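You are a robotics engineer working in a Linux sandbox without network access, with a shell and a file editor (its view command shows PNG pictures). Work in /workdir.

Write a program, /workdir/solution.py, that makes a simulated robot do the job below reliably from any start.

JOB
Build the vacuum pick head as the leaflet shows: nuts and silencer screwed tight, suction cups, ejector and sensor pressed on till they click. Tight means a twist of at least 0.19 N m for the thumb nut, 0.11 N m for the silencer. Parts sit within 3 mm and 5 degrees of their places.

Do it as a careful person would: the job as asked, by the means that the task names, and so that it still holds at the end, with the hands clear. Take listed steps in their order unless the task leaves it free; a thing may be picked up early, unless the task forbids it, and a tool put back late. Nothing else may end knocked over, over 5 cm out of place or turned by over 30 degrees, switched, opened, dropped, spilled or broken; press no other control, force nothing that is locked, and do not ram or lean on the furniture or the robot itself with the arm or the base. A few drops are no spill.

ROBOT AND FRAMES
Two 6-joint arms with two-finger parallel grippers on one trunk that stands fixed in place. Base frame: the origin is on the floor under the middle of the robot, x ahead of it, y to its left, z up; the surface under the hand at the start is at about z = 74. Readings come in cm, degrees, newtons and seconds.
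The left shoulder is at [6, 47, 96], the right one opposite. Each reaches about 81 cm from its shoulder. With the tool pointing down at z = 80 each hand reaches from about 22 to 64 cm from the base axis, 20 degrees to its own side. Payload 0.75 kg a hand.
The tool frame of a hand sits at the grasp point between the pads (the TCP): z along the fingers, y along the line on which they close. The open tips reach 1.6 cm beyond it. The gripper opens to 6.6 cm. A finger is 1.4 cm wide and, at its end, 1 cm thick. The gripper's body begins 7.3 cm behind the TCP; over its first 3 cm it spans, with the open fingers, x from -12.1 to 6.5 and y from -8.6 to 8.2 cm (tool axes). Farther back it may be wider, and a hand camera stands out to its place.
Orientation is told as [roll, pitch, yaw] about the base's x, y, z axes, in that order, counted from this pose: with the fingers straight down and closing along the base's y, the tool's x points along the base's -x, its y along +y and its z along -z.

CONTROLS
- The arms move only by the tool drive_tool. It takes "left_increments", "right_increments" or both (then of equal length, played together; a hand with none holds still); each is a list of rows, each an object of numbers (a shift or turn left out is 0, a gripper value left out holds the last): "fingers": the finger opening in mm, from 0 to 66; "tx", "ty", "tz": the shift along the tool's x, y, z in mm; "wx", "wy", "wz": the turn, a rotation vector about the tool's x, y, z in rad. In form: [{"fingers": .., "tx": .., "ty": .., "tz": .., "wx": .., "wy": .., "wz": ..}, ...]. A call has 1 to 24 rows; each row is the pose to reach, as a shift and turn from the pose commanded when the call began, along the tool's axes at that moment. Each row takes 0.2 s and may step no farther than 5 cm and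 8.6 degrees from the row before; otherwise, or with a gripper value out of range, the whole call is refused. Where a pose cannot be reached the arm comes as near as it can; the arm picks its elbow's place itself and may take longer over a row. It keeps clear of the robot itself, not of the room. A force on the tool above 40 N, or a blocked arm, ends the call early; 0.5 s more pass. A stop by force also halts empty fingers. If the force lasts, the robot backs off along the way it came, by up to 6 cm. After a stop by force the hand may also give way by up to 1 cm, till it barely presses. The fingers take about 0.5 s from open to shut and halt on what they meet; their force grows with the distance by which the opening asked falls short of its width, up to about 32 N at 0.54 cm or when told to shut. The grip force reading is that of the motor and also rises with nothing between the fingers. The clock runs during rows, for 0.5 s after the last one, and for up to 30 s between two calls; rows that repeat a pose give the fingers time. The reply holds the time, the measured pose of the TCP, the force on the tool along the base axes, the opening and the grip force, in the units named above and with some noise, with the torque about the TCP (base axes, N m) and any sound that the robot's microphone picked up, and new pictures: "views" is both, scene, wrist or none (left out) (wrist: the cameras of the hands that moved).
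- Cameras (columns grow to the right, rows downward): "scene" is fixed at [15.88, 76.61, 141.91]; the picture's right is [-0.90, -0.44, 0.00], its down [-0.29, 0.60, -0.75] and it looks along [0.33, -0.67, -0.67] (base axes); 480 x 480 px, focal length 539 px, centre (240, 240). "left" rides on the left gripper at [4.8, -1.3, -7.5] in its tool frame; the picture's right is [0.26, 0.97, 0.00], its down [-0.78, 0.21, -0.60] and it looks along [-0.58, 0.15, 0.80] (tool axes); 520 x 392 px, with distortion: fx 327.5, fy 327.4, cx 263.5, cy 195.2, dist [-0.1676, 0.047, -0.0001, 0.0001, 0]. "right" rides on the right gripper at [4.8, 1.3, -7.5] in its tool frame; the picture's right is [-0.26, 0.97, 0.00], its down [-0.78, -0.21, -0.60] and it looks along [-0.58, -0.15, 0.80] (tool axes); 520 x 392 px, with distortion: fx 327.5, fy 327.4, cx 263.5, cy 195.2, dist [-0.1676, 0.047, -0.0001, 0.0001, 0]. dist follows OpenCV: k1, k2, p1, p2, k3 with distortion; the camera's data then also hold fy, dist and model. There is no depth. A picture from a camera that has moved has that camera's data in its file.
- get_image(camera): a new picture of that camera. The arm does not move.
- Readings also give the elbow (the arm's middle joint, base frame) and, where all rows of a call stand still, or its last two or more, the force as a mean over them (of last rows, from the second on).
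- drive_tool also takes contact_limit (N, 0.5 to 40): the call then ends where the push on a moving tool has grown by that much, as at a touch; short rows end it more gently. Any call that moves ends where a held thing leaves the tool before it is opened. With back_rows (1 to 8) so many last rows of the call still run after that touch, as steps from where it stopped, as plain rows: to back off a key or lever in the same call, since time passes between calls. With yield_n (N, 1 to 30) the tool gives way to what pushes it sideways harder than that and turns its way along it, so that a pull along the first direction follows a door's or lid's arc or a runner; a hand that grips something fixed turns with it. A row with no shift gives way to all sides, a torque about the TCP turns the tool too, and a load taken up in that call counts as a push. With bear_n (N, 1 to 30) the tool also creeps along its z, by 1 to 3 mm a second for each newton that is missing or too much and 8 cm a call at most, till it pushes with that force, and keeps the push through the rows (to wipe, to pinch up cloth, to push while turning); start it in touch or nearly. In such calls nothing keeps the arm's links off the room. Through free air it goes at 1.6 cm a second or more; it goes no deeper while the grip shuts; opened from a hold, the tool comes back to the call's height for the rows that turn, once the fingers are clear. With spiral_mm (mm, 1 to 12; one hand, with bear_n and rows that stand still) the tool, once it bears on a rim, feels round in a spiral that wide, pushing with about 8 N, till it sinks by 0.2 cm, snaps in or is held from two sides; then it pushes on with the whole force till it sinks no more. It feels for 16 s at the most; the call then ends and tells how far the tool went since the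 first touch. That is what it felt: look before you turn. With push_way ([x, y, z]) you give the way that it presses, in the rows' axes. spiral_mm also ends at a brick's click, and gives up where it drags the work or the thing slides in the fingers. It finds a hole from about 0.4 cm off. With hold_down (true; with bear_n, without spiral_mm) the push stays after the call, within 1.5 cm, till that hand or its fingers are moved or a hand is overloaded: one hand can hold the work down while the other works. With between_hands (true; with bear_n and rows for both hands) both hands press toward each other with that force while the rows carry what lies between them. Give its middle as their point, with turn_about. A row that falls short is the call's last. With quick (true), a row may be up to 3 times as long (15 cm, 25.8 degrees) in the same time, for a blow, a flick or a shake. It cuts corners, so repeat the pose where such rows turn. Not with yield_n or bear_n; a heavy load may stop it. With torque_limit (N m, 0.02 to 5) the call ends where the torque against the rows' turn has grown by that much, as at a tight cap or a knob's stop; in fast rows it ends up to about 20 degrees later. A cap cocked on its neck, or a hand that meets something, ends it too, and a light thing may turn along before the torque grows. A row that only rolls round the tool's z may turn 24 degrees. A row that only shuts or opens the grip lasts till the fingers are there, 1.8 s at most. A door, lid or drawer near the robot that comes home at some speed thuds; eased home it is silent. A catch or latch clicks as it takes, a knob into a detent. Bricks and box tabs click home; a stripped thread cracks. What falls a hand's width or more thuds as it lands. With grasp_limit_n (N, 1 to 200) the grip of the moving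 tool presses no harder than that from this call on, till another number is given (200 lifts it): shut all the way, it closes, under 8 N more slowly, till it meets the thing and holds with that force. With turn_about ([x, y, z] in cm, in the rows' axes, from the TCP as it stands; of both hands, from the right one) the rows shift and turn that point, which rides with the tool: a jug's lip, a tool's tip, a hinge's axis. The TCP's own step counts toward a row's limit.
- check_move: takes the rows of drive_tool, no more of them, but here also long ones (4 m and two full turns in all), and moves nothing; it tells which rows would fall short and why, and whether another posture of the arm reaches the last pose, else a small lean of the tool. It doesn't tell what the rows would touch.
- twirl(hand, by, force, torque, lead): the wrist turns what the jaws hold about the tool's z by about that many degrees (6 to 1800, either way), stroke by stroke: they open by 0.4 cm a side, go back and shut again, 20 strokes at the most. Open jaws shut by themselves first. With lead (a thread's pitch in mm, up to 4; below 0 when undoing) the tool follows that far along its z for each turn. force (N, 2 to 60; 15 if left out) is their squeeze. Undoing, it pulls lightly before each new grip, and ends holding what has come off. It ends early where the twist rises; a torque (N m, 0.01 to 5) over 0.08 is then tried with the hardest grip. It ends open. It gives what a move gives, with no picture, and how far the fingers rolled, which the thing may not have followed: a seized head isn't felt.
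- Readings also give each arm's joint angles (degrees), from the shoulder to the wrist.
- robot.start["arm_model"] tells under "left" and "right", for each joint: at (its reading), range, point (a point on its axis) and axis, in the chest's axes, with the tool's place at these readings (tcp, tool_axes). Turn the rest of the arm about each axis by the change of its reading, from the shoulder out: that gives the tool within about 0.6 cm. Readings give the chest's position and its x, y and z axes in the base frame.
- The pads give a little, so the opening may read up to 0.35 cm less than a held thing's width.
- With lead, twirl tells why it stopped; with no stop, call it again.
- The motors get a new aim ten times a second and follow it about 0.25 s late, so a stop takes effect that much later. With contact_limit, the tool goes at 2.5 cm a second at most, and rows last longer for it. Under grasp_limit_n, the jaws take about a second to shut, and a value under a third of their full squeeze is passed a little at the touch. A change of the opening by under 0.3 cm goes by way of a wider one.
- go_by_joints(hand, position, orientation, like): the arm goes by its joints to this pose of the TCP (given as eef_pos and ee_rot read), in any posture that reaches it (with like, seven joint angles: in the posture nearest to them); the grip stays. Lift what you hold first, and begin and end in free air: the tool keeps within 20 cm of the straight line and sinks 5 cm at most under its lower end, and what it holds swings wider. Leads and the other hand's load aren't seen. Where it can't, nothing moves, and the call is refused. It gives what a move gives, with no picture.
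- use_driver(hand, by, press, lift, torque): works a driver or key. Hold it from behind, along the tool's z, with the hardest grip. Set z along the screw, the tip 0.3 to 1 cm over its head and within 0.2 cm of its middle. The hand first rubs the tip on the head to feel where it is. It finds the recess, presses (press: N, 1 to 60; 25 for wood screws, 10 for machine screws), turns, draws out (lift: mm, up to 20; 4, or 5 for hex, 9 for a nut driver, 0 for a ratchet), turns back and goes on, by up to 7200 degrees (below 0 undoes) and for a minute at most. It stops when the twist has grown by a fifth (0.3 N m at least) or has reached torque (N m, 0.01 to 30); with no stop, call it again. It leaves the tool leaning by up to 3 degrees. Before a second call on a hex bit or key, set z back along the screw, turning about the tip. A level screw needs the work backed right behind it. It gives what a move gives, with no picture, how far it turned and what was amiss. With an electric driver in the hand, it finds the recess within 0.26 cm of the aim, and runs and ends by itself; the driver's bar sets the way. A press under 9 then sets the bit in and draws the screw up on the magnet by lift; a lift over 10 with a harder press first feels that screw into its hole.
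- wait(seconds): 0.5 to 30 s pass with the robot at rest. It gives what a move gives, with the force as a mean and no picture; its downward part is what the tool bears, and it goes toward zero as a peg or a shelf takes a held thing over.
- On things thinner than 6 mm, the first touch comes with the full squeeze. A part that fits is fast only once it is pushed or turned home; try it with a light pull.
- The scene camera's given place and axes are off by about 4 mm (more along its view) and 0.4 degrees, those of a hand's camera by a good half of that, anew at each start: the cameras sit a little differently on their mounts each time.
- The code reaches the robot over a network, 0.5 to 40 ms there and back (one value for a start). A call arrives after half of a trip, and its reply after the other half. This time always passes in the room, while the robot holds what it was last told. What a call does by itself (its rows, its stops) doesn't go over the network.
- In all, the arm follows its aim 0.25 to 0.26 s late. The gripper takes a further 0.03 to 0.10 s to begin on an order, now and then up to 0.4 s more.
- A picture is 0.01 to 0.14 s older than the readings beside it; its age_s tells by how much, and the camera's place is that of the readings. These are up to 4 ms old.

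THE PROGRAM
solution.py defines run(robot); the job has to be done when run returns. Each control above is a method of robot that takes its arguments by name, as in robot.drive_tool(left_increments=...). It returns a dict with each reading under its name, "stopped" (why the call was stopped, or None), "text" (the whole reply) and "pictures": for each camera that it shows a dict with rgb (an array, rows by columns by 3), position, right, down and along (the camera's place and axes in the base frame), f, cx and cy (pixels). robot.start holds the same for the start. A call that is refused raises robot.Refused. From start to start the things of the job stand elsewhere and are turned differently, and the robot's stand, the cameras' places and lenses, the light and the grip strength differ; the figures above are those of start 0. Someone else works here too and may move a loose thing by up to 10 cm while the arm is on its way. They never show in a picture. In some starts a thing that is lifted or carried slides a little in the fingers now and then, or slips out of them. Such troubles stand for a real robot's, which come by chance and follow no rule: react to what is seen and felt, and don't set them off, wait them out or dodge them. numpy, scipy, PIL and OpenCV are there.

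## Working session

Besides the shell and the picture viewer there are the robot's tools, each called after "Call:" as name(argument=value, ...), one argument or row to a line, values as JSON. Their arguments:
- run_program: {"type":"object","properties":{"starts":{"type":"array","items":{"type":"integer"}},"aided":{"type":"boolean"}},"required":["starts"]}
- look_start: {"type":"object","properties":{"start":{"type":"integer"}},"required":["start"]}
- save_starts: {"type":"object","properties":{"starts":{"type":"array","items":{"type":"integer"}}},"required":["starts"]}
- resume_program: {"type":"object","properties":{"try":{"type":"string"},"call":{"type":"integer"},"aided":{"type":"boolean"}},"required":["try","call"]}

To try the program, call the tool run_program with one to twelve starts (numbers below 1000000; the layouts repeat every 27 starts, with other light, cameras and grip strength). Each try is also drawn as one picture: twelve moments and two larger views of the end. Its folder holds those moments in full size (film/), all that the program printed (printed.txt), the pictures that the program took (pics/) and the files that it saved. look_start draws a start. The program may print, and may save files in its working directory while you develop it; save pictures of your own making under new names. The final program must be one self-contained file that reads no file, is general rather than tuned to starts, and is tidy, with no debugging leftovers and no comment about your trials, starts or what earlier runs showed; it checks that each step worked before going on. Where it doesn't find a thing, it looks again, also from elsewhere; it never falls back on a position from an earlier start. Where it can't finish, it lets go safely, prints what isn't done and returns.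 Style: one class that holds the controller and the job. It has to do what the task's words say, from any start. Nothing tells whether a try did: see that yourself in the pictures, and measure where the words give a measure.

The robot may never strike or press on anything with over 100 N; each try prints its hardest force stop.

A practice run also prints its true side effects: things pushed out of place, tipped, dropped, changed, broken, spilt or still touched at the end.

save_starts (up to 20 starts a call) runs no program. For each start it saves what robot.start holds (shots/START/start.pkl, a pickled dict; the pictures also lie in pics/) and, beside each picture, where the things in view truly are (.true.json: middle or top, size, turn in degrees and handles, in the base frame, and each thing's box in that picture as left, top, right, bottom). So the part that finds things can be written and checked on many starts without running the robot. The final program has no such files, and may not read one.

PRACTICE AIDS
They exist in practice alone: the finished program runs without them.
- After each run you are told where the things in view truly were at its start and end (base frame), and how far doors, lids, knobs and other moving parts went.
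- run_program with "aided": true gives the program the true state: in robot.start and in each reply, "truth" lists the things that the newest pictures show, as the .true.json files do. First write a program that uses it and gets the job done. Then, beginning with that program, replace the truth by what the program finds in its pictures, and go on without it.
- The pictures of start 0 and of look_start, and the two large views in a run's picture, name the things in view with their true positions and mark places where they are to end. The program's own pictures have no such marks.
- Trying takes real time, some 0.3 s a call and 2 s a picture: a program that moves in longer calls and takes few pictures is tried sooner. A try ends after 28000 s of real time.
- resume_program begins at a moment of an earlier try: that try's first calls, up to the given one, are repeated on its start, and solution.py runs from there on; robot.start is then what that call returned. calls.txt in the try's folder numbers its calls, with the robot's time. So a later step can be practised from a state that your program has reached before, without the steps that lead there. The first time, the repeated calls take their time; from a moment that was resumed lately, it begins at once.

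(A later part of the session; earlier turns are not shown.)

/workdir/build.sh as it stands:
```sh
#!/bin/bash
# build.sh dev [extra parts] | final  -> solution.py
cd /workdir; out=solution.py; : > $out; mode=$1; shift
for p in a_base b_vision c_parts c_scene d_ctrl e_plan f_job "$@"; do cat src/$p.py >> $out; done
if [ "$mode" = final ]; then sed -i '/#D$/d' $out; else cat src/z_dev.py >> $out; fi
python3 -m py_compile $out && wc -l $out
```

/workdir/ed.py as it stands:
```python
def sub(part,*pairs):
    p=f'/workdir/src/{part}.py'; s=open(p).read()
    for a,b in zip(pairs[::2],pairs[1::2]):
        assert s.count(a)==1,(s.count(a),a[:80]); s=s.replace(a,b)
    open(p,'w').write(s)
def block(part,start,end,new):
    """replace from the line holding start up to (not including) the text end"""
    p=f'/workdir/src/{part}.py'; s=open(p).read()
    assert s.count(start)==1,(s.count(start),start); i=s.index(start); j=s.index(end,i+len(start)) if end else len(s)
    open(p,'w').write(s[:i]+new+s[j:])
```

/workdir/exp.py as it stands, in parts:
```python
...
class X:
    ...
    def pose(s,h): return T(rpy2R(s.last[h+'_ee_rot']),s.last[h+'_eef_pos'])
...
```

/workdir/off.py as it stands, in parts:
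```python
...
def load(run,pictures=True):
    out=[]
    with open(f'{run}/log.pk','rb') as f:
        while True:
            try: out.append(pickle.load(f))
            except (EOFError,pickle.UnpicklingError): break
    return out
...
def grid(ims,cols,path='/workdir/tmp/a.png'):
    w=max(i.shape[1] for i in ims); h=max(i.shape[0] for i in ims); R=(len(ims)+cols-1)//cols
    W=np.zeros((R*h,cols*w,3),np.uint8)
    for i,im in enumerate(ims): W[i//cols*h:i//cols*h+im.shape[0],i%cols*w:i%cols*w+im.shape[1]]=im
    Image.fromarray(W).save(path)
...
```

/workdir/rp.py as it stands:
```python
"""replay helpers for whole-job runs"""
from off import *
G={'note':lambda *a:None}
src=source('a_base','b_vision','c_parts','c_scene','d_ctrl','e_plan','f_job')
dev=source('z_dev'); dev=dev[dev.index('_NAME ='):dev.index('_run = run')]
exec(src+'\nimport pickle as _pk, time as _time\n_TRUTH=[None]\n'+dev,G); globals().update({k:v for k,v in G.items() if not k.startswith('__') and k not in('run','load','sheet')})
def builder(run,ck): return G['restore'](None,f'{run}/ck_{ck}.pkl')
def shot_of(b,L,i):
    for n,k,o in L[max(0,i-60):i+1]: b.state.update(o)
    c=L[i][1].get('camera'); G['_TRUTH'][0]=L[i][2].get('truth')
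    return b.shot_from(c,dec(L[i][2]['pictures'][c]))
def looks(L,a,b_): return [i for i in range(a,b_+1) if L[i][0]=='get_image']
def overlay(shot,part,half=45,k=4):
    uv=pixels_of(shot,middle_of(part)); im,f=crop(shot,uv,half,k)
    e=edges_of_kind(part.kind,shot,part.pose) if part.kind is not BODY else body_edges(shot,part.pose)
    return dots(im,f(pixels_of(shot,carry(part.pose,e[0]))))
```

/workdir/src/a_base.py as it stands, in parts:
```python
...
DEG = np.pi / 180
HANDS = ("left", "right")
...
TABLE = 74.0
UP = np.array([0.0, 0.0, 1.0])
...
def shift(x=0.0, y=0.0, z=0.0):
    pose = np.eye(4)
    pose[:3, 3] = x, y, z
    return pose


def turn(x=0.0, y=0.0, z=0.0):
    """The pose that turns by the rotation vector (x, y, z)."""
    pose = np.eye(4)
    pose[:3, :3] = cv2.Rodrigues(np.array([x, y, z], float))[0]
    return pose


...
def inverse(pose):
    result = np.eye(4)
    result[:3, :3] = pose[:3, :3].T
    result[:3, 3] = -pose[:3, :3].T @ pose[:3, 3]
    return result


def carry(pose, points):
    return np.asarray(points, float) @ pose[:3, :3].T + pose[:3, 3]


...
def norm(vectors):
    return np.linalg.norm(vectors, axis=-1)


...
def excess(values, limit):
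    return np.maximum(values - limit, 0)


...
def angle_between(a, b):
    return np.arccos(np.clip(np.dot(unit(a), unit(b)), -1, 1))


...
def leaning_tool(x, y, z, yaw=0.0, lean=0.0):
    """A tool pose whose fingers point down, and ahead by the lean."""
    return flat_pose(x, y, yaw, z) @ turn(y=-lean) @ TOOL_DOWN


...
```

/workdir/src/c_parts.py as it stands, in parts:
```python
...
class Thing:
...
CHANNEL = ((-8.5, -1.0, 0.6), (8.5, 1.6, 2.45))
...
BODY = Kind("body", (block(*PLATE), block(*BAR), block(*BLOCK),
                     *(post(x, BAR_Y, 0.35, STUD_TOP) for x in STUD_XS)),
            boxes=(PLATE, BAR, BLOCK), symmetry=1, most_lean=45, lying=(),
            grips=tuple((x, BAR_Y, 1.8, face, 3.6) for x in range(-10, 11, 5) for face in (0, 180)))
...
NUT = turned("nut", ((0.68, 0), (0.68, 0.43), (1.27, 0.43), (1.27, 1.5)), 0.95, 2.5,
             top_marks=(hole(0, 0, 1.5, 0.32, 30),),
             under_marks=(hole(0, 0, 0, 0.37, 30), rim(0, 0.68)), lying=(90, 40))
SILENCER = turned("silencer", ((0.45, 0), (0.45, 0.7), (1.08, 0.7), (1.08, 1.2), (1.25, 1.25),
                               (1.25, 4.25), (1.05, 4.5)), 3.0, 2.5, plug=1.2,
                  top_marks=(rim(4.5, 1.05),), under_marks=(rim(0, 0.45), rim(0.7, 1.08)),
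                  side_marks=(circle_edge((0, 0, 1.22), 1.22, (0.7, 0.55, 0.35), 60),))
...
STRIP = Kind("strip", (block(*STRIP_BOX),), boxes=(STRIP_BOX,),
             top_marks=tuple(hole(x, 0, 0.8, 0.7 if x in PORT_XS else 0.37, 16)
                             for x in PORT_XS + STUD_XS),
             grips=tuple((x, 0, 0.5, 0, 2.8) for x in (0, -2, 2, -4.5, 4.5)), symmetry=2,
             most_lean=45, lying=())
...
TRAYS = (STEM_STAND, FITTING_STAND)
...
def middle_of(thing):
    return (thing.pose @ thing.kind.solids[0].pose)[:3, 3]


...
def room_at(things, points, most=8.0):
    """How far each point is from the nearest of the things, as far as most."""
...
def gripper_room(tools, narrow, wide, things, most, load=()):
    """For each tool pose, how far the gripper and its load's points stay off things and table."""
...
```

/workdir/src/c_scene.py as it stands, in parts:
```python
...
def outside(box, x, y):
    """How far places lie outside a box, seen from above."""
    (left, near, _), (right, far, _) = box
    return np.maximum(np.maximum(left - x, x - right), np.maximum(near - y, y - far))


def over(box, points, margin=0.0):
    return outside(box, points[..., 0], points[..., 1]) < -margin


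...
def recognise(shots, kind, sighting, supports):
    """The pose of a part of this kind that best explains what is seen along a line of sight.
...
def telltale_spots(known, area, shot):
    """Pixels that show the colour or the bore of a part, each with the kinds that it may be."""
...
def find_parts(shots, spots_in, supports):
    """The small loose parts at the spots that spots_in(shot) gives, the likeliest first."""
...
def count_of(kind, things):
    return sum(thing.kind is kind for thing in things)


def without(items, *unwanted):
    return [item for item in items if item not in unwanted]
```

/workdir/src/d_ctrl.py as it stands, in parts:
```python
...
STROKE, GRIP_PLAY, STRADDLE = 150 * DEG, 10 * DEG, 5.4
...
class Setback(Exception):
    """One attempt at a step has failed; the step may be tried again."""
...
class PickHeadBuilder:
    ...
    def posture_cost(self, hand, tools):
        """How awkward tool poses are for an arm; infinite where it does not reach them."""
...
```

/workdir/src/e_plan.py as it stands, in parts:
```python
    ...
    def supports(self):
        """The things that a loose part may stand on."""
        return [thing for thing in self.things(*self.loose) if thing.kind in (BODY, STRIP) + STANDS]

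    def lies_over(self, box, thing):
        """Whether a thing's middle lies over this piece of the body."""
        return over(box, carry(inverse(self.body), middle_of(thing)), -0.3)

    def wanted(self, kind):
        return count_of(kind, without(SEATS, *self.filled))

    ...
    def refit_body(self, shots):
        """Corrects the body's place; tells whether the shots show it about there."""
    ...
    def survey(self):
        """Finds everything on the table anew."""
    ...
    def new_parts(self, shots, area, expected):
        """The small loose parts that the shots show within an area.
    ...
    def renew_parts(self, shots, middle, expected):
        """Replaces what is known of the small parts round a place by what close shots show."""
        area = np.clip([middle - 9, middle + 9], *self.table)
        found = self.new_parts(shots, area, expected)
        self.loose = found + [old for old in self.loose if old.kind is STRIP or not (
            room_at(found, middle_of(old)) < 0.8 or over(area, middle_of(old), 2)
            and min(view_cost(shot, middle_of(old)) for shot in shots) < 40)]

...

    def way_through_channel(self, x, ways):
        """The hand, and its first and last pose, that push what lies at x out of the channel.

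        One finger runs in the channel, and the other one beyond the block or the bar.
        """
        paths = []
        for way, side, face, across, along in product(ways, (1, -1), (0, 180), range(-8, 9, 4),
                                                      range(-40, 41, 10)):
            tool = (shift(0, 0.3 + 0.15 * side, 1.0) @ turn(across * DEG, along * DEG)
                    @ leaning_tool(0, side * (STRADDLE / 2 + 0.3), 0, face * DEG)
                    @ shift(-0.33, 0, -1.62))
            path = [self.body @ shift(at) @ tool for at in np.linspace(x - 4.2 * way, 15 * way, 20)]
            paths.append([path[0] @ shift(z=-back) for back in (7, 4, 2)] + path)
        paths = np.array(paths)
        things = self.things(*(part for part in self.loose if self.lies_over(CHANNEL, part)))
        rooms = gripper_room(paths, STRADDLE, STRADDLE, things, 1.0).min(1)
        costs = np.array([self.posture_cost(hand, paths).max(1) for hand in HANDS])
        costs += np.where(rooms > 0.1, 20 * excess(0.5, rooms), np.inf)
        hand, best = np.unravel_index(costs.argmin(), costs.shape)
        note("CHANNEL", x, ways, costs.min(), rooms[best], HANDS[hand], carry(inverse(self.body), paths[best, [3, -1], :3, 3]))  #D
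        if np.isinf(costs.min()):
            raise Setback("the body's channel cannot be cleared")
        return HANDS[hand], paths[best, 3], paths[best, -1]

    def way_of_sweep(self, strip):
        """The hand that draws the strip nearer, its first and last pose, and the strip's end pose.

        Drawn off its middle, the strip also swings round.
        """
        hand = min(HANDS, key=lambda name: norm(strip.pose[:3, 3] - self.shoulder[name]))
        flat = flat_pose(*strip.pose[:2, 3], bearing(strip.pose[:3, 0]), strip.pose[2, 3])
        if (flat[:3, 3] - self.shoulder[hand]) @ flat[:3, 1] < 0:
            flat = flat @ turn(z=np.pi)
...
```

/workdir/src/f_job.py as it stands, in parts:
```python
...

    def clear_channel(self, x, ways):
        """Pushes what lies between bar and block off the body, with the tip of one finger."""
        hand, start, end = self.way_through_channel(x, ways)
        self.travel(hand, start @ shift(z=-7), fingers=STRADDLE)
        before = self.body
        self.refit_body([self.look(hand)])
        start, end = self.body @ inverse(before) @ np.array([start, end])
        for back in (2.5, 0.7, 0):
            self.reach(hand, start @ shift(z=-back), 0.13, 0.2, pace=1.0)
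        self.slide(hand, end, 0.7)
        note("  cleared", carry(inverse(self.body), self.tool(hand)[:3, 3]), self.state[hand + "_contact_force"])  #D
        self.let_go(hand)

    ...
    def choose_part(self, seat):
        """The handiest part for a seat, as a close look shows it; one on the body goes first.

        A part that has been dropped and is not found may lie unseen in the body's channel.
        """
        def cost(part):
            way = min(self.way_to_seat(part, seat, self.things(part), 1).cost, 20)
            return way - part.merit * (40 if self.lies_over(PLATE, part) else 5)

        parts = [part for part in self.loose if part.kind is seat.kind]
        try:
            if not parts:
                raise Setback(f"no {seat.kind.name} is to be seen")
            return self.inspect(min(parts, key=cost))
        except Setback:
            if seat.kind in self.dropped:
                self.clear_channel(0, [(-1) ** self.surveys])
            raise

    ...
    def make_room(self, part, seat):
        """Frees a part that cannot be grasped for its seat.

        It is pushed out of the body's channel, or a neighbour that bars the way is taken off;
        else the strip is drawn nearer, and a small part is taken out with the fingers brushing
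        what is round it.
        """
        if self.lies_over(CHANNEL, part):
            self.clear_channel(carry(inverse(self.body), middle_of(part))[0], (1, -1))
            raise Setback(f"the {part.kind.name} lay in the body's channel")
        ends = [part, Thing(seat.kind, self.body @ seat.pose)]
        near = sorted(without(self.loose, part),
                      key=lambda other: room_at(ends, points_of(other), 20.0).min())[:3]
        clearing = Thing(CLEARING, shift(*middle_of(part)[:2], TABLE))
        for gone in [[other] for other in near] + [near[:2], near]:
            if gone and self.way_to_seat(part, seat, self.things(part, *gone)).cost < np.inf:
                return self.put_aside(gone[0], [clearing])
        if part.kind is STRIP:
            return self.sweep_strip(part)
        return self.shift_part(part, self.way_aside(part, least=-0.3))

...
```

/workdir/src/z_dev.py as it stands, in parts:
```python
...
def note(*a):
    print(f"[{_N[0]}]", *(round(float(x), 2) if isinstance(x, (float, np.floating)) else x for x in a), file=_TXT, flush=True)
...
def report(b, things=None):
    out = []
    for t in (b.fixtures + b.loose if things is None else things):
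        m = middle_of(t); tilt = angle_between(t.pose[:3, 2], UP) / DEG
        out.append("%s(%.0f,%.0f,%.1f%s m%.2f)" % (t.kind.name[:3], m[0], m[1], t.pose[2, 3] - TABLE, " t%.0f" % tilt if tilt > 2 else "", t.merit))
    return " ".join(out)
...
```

```bash
cd /workdir && cat > tmp/e2.py <<'EOF'
from ed import sub, block
block('e_plan','    def way_through_channel(self, x, ways):','    def way_of_sweep','''    def way_through_channel(self, low, high):
        """The hand, and its first and last pose, that clear the channel from x = low to high.

        One finger runs in the channel, and the other one beyond the block or the bar. They push
        away from the table's edge.
        """
        paths = []
        for (first, last), side, face, across, along in product(
                ((low - 4.2, 15), (high + 4.2, -15)), (1, -1), (0, 180), range(-8, 9, 4),
                range(-40, 41, 10)):
            tool = (shift(0, 0.3 + 0.15 * side, 1.0) @ turn(across * DEG, along * DEG)
                    @ leaning_tool(0, side * (STRADDLE / 2 + 0.3), 0, face * DEG)
                    @ shift(-0.33, 0, -1.62))
            path = [self.body @ shift(x) @ tool for x in np.linspace(first, last, 24)]
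            paths.append([path[0] @ shift(z=-back) for back in (7, 4, 2)] + path)
        paths = np.array(paths)
        things = self.things(*(part for part in self.loose if self.lies_over(CHANNEL, part)))
        rooms = gripper_room(paths, STRADDLE, STRADDLE, things, 1.0).min(1)
        costs = np.array([self.posture_cost(hand, paths).max(1) for hand in HANDS])
        costs += np.where(rooms > 0.1, 20 * excess(0.5, rooms), np.inf)
        costs += 2 * excess(outside(self.table, *paths[:, -1, :2, 3].T), -13)
        hand, best = np.unravel_index(costs.argmin(), costs.shape)
        note("CHANNEL", low, high, costs.min(), rooms[best], HANDS[hand], carry(inverse(self.body), paths[best, [3, -1], :3, 3]).ravel(), paths[best, -1, :2, 3])  #D
        if np.isinf(costs.min()):
            raise Setback("the body's channel cannot be cleared")
        return HANDS[hand], paths[best, 3], paths[best, -1]

''')
sub('f_job','def clear_channel(self, x, ways):','def clear_channel(self, low, high):',
 'self.way_through_channel(x, ways)','self.way_through_channel(low, high)',
 'self.clear_channel(0, [(-1) ** self.surveys])','self.clear_channel(-5.5, 5.5)',
 '''            self.clear_channel(carry(inverse(self.body), middle_of(part))[0], (1, -1))
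''','''            x = carry(inverse(self.body), middle_of(part))[0]
            self.clear_channel(x, x)
''')
EOF
python3 tmp/e2.py
cat > t67.py <<'EOF'
from rp import *
last=[None]; G['note']=lambda *a:last.__setitem__(0,a)
for run in sorted(glob.glob('runs/03[04]_start*'))[int(sys.argv[1])::2]:
    out=[]
    for ck in ('1','5','8','12'):
        if not os.path.exists(f'{run}/ck_{ck}.pkl'): continue
        b=builder(run,ck); s=''
        for lo,hi in ((3,3),(-5.5,5.5)):
            t=time.time()
            try: h,a,e=b.way_through_channel(lo,hi); s+=' '+h[0]+'%d/%.0f/x%.0f'%(10*last[0][4],last[0][3],e[0,3])
            except Setback: s+=' --'
        out.append(s+' |')
    out and print(run[5:],*out,round(time.time()-t,1),flush=True)
EOF
(python3 t67.py 0 > tmp/o0.txt & python3 t67.py 1 > tmp/o1.txt; wait); cat tmp/o0.txt tmp/o1.txt
```

```text
030_start136  r3/3/x52 r3/3/x52 |  r4/2/x52 r4/2/x52 |  r3/2/x52 r3/2/x52 |  r3/3/x52 r3/4/x52 | 3.2
030_start155  r3/4/x42 r2/5/x43 |  r3/4/x42 r2/5/x42 |  r3/4/x42 r2/5/x42 |  r3/4/x42 r2/5/x42 | 2.9
030_start157  r4/3/x49 r4/3/x49 |  r4/3/x49 r4/3/x49 |  l2/7/x51 l2/11/x51 |  l3/20/x26 l2/23/x26 | 3.7
030_start160  l4/2/x51 l3/2/x51 |  l4/2/x51 l3/2/x50 |  l3/3/x46 l3/3/x46 |  l3/3/x46 l3/3/x46 | 3.3
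030_start170  r4/2/x37 r3/4/x37 |  r4/2/x37 r3/4/x37 |  r3/3/x43 r1/9/x43 |  r2/5/x43 -- | 2.8
030_start177  l3/2/x58 l3/2/x58 |  l3/2/x58 l3/2/x58 |  l3/4/x58 l3/4/x58 |  -- -- | 4.5
034_start162  l3/2/x42 l2/4/x42 |  l3/2/x42 l2/4/x42 | 3.0
034_start169  r3/4/x46 r3/4/x46 |  r3/4/x46 r3/4/x46 |  r2/4/x51 r2/5/x51 |  r2/5/x51 r2/5/x51 | 4.4
034_start172  l4/3/x40 l3/4/x40 |  l4/3/x40 l3/4/x40 |  l2/6/x46 l1/10/x46 |  l1/8/x46 -- | 2.5
034_start201  r4/2/x55 r4/2/x55 |  r4/2/x55 r4/2/x55 | 3.3
034_start207  r3/18/x28 r4/22/x26 |  r3/19/x28 r3/22/x26 |  r3/19/x28 r3/20/x28 |  -- -- | 3.1
030_start154  r4/2/x43 r4/2/x43 |  r4/2/x42 r4/2/x42 |  r3/3/x48 r2/4/x48 |  r3/3/x48 r2/6/x48 | 3.0
030_start156  r3/4/x39 r3/5/x39 |  r3/4/x39 r3/5/x39 |  r2/5/x42 r2/5/x42 |  r3/7/x38 r1/7/x42 | 3.3
030_start159  l3/3/x39 l3/4/x34 |  l3/3/x39 l3/4/x34 |  l3/3/x39 l2/4/x39 |  l3/5/x39 l2/5/x39 | 3.6
030_start161  l4/2/x43 l3/4/x43 |  l4/2/x41 l4/3/x41 |  l2/6/x48 l1/7/x48 |  l1/7/x48 -- | 2.7
030_start176  l4/2/x39 l4/3/x39 |  l4/2/x39 l4/3/x39 |  l2/5/x45 l2/6/x45 |  l1/7/x45 l1/8/x45 | 3.2
030_start178  r4/2/x38 r3/5/x38 |  r4/2/x38 r3/6/x38 |  r2/4/x44 -- |  r2/5/x44 -- | 3.4
034_start165  r3/2/x38 r3/3/x38 |  r3/2/x37 r3/3/x37 |  r3/2/x38 r3/3/x38 |  r3/3/x37 r3/4/x37 | 3.5
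034_start171  r4/2/x58 r4/2/x58 |  r4/2/x58 r4/2/x58 |  r2/7/x59 r2/7/x59 |  r2/23/x30 r2/23/x30 | 4.8
034_start184  r4/2/x47 r3/4/x47 |  r4/2/x47 r4/4/x47 |  l2/16/x29 l2/18/x29 |  l2/16/x29 l2/19/x29 | 4.0
034_start202  r4/2/x41 r3/4/x41 |  r4/2/x41 r3/4/x41 | 2.0
034_start206  r4/2/x38 r3/4/x38 |  r4/2/x38 r3/5/x38 |  r2/4/x44 -- |  r2/5/x44 -- | 2.9
034_start212  l3/4/x46 l2/6/x46 |  l3/4/x45 l2/6/x45 |  r3/11/x37 r1/19/x36 |  r2/12/x37 -- | 3.1
```

```bash
cd /workdir && cp -r src tmp/src_pre && cat > tmp/e3.py <<'EOF'
from ed import sub, block
sub('c_scene','''            for share in (0, 0.45, 0.9) if abs(attitude[2, 2]) > 0.99 else (0,):
                seen = carry(guess, spot) + share * kind.solids[0].half[2] * UP
''','''            axis = attitude[:3, 2] * np.sign(attitude[:3, 2] @ (eye - sighting(TABLE)))
            for share in (0, 0.45, 0.9) if abs(axis[2]) > 0.99 else (0, 0.9)[:1 + (kind is NUT)]:
                seen = carry(guess, spot) + share * kind.solids[0].half[2] * axis
''','''    reach = min(0.9 * shots[0].lens[0] / norm(shots[0].camera[:3, 3] - sighting(TABLE)), 16)
''','''    eye = shots[0].camera[:3, 3]
    reach = min(0.9 * shots[0].lens[0] / norm(eye - sighting(TABLE)), 16)
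''','''    sighting(z) gives the place where that line crosses the level z.
''','''    sighting(z) gives the place where that line crosses the level z. The line meets the part's
    middle, or its near end.
''')
EOF
python3 tmp/e3.py
cat > t75.py <<'EOF'
# renew_parts on recorded inspect shots
from rp import *
run=sys.argv[1]; L=load(run); G['note']=lambda *a:print('    ',*a)
for arg in sys.argv[4:]:
    b=builder(run,sys.argv[2]); i=int(arg); idx=looks(L,i-4,i)[-2:]
    shots=[shot_of(b,L,j) for j in idx]; b.refit_body(shots)
    t=G['_true']('nut',np.array(eval(sys.argv[3]))); m=np.array(t['centre']); t0=time.time()
    b.loose=[p for p in b.loose if p.kind is not NUT]
    b.renew_parts(shots,m,[Thing(NUT,shift(*m))])
    print(i,m,t['tilt'],[(middle_of(p).round(1),round(angle_between(p.pose[:3,2],UP)/DEG),round(p.merit,2)) for p in b.loose if p.kind is NUT],round(time.time()-t0,1))
EOF
python3 t75.py runs/035_start152 5 "(39,15,75)" 503 543 631 672 707 744 783
```

```text
       body [-0.07 -0.05 -0.03] 607 0.89
     second pass nut nut(39,16,1.3 t91 m0.82)
503 [38.6 15.7 75.2] 90 [(array([39.5, 15.9, 75.3]), 91, np.float64(0.82))] 2.1
       body [-0.08 -0.09 -0.05] 299 0.83
543 [38.6 15.7 75.2] 90 [(array([39.2, 14.7, 75.2]), 94, np.float64(0.47))] 2.0
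       body [ 0.03 -0.07 -0.03] 530 0.86
631 [38.7 14.2 75.2] 90 [(array([39.1, 12.6, 75.2]), 96, np.float64(0.47))] 2.2
       body [-0.05 -0.08 -0.04] 399 0.87
672 [38.5 14.3 75.2] 90 [(array([38.8, 14.1, 75.2]), 92, np.float64(0.48))] 1.9
       body [-0.07 -0.08 -0.05] 201 0.87
707 [38.5 14.3 75.2] 90 [(array([38.8, 14. , 75.2]), 92, np.float64(0.46))] 1.9
       body [-0.07 -0.02 -0.02] 575 0.86
     second pass nut nut(39,14,1.3 t91 m0.80)
744 [38.5 14.3 75.2] 90 [(array([39.4, 14.4, 75.3]), 91, np.float64(0.8))] 2.1
       body [-0.27 -0.06  0.01] 364 0.9
783 [38.5 14.3 75.2] 90 [(array([39.5, 12.9, 75.2]), 90, np.float64(0.5))] 3.5
```

```bash
cd /workdir && cat > t76.py <<'EOF'
from rp import *
run='runs/035_start152'; L=load(run); ims=[]
for i in (543,631,672,707,783):
    b=builder(run,'5'); idx=looks(L,i-4,i)[-2:]
    shots=[shot_of(b,L,j) for j in idx]; b.refit_body(shots)
    m=np.array(G['_true']('nut',np.array((39,15,75)))['centre'])
    known=b.things(*b.loose); area=np.clip([m-9,m+9],*b.table)
    for k,s in enumerate(shots):
        sp=[p for p,kinds in telltale_spots(known,area,s) if NUT in kinds]
        for p in sp:
            part=recognise([s,shots[1-k]],NUT,partial(on_level,s,p),b.supports())
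            print(i,k,p,middle_of(part).round(1),part.pose[:3,2].round(2),round(part.merit,2))
            ims+= [overlay(s,part,50,3),overlay(shots[1-k],part,50,3)]
grid(ims,4)
EOF
python3 t76.py; grep -a -h -o -E "nut\([^)]*m0\.[345][0-9]\)" runs/0{28,29,30}*/notes.txt | wc -l; grep -a -h -E "survey|inspect" runs/0{28,29,30}*/notes.txt | grep -a -o -E "nut\([^)]*\)" | sed 's/.* m//; s/)//' | sort -n | awk '{a[NR]=$1} END{print NR,a[1],a[int(NR*.02)],a[int(NR*.05)],a[int(NR*.1)],a[int(NR*.5)]}'
```

```text
543 1 [231 177] [39.2 14.7 75.2] [-0.97  0.23 -0.07] 0.47
631 1 [250 114] [39.1 12.6 75.2] [-0.99 -0.01 -0.11] 0.47
672 1 [261 221] [38.8 14.1 75.2] [ 0.24  0.97 -0.04] 0.48
707 1 [259 163] [38.8 14.  75.2] [-0.06  1.   -0.03] 0.46
783 1 [278  74] [39.5 12.9 75.2] [-1.   -0.01 -0.  ] 0.5
4
233 0.34 0.57 0.70 0.75 0.87
```

View /workdir/tmp/a.png

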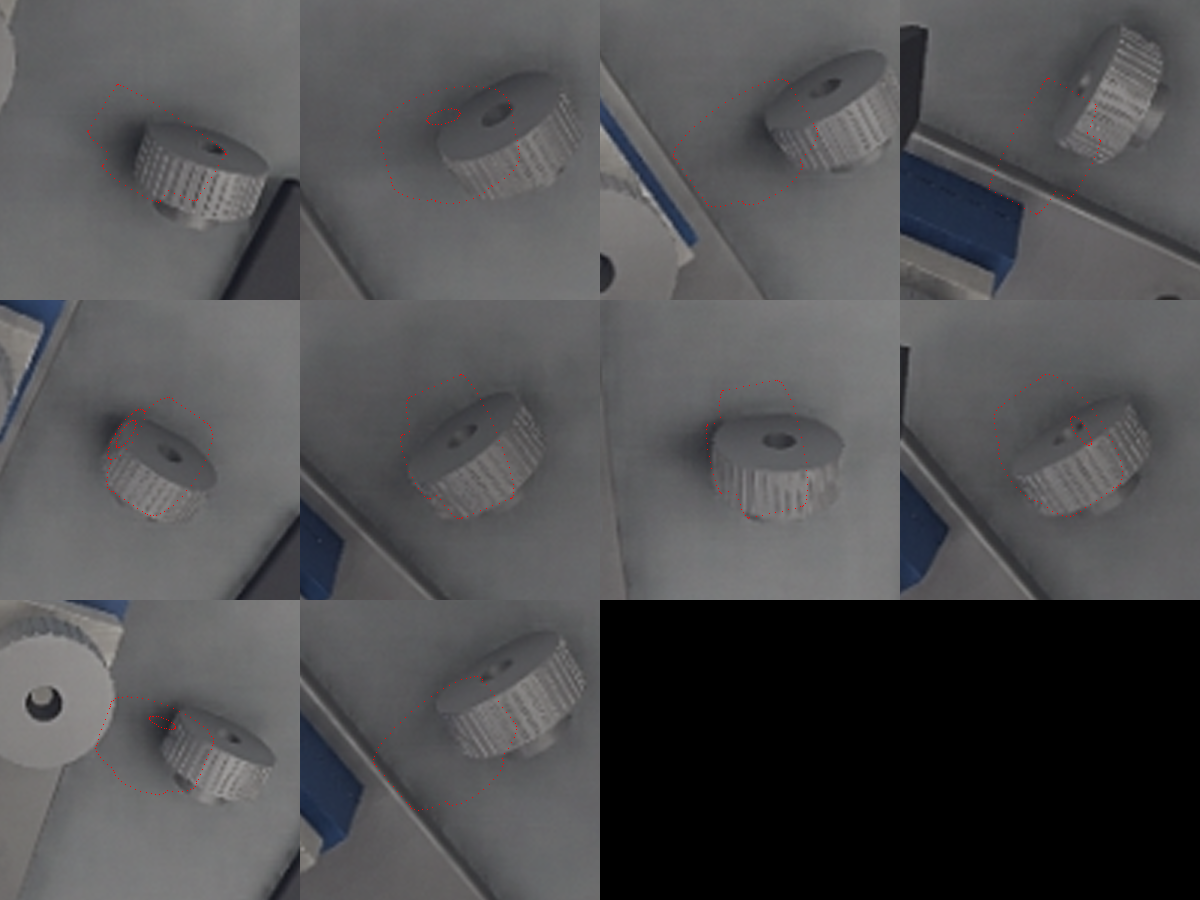

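```bash
cd /workdir && cp tmp/src_pre/c_scene.py src/c_scene.py && cat > tmp/e4.py <<'EOF'
from ed import sub, block
block('e_plan','    def new_parts(self, shots, area, expected):','    def renew_parts','''    def new_parts(self, shots, area, expected):
        """The small loose parts that the shots show within an area.

        Expected grey parts that do not show by colour or bore are looked for by their edges, on
        the body's plate too.
        """
        small = [part for part in self.loose if part.kind is not STRIP]
        known = self.things(*small) + [Thing(s.kind, self.body @ s.pose) for s in self.begun]
        trays = [thing for thing in known if thing.kind in TRAYS]
        parts = find_parts(shots, partial(telltale_spots, without(known, *trays), area),
                           self.supports())
        parts = [part for i, part in enumerate(parts) if part.merit > (
            0.3 if count_of(part.kind, parts[:i]) < self.wanted(part.kind) else 0.55)]
        trays += [thing for thing in known if thing.kind is BODY]
        for kind in (NUT, SILENCER):
            sure = [part for part in parts if part.merit > 0.6 or part.kind is not kind]
            lacking = count_of(kind, expected) - count_of(kind, sure)
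            if lacking > 0:
                spots_in = partial(strange_spots, without(known, *trays) + sure, trays,
                                   np.add(area, [[2], [-2]]), [kind])
                more = [part for part in find_parts(shots, spots_in, self.supports())
                        if over(self.table, middle_of(part), 1.5)]
                note("second pass", kind.name, report(self, more[:4]))  #D
                more = [part for part in more[:lacking] if part.merit > 0.55]
                parts = more + [part for part in parts if room_at(more, middle_of(part)) > 0.5]
        return parts

''')
EOF
python3 tmp/e4.py; python3 t75.py runs/035_start152 5 "(39,15,75)" 543 631 672 707 783
cat > t77.py <<'EOF'
# replay of recorded surveys
from rp import *
run=sys.argv[1]; L=load(run); G['note']=lambda *a:print('    ',*a) if 'second' in a[0] else None
for arg in sys.argv[3:]:
    b=builder(run,sys.argv[2]); i=int(arg); idx=looks(L,i-26,i)[-12:]
    shots=[shot_of(b,L,j) for j in idx]; b.overview=lambda c:shots; t0=time.time()
    b.views=lambda *a:(_ for _ in ()).throw(StopIteration)
    try: b.survey()
    except StopIteration: print('   wants closer views')
    print(i,report(b,[p for p in b.loose if p.kind in (NUT,SILENCER)]),round(time.time()-t0,1),flush=True)
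EOF
python3 t77.py runs/035_start141 5 472 520 569 618 672 718 807
```

```text
       body [-0.08 -0.09 -0.05] 299 0.83
     second pass nut nut(39,16,1.3 t90 m0.81)
543 [38.6 15.7 75.2] 90 [(array([39.5, 15.9, 75.3]), 90, np.float64(0.81))] 2.3
       body [ 0.03 -0.07 -0.03] 530 0.86
     second pass nut nut(40,14,1.4 t92 m0.76)
631 [38.7 14.2 75.2] 90 [(array([39.6, 14.4, 75.3]), 92, np.float64(0.76)), (array([39.1, 12.6, 75.2]), 96, np.float64(0.47))] 2.5
       body [-0.05 -0.08 -0.04] 399 0.87
     second pass nut 
672 [38.5 14.3 75.2] 90 [(array([38.6, 12.9, 74.7]), 0, np.float64(0.44))] 1.4
       body [-0.07 -0.08 -0.05] 201 0.87
     second pass nut nut(39,14,1.3 t91 m0.83)
707 [38.5 14.3 75.2] 90 [(array([39.4, 14.4, 75.2]), 91, np.float64(0.83))] 2.4
       body [-0.27 -0.06  0.01] 364 0.9
     second pass nut nut(39,14,1.3 t92 m0.78)
783 [38.5 14.3 75.2] 90 [(array([39.4, 14.5, 75.2]), 92, np.float64(0.78))] 3.6
     second pass nut nut(57,-33,1.4 t97 m0.32) nut(60,38,0.0 m0.27) nut(56,57,0.0 m0.24) nut(63,57,-0.0 m0.20)
472 sil(69,-25,0.0 m0.79) sil(71,-13,0.2 m0.55) 23.2
     second pass nut nut(37,-18,1.7 t87 m0.58) nut(58,-33,0.6 t48 m0.50) nut(47,57,-0.1 m0.27)
520 nut(37,-18,1.7 t87 m0.58) sil(69,-25,-0.0 m0.85) nut(48,-32,2.0 t180 m0.39) 23.7
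     second pass nut nut(38,-20,1.7 t92 m0.68) nut(39,-8,2.0 t92 m0.45) nut(39,-16,0.7 m0.43) nut(59,-32,1.5 t93 m0.39)
569 nut(38,-20,1.7 t92 m0.68) sil(69,-25,-0.0 m0.80) 24.1
     second pass nut nut(37,-20,1.9 t95 m0.64) nut(74,-15,-0.1 m0.53) nut(57,-32,0.1 m0.29) nut(62,56,0.0 m0.22)
618 nut(37,-20,1.9 t95 m0.64) sil(69,-25,-0.0 m0.71) 26.1
     second pass nut nut(38,-19,1.8 t92 m0.49) nut(77,57,0.6 t38 m0.29)
672 sil(69,-25,0.0 m0.83) 28.8
     second pass nut nut(37,-18,0.5 m0.50) nut(59,-33,1.4 t94 m0.46) nut(39,-7,3.9 t83 m0.42) nut(39,-16,2.0 t87 m0.36)
718 sil(70,-25,-0.1 m0.73) 21.2
     second pass nut nut(38,-18,0.6 m0.55) nut(57,-33,1.3 t82 m0.48) nut(47,57,-0.1 m0.25)
807 nut(38,-18,0.6 m0.55) sil(70,-25,-0.1 m0.84) 25.1
```

```bash
cd /workdir && python3 - <<'EOF'
from ed import sub
sub('e_plan','more[:lacking] if part.merit > 0.55]','more[:lacking] if part.merit > 0.48]')
EOF
./build.sh dev x_chan && awk 'length>100 && !/#D$/' src/[a-f]_*.py | head; cp -r src old/src_036
```

```text
2751 solution.py
```

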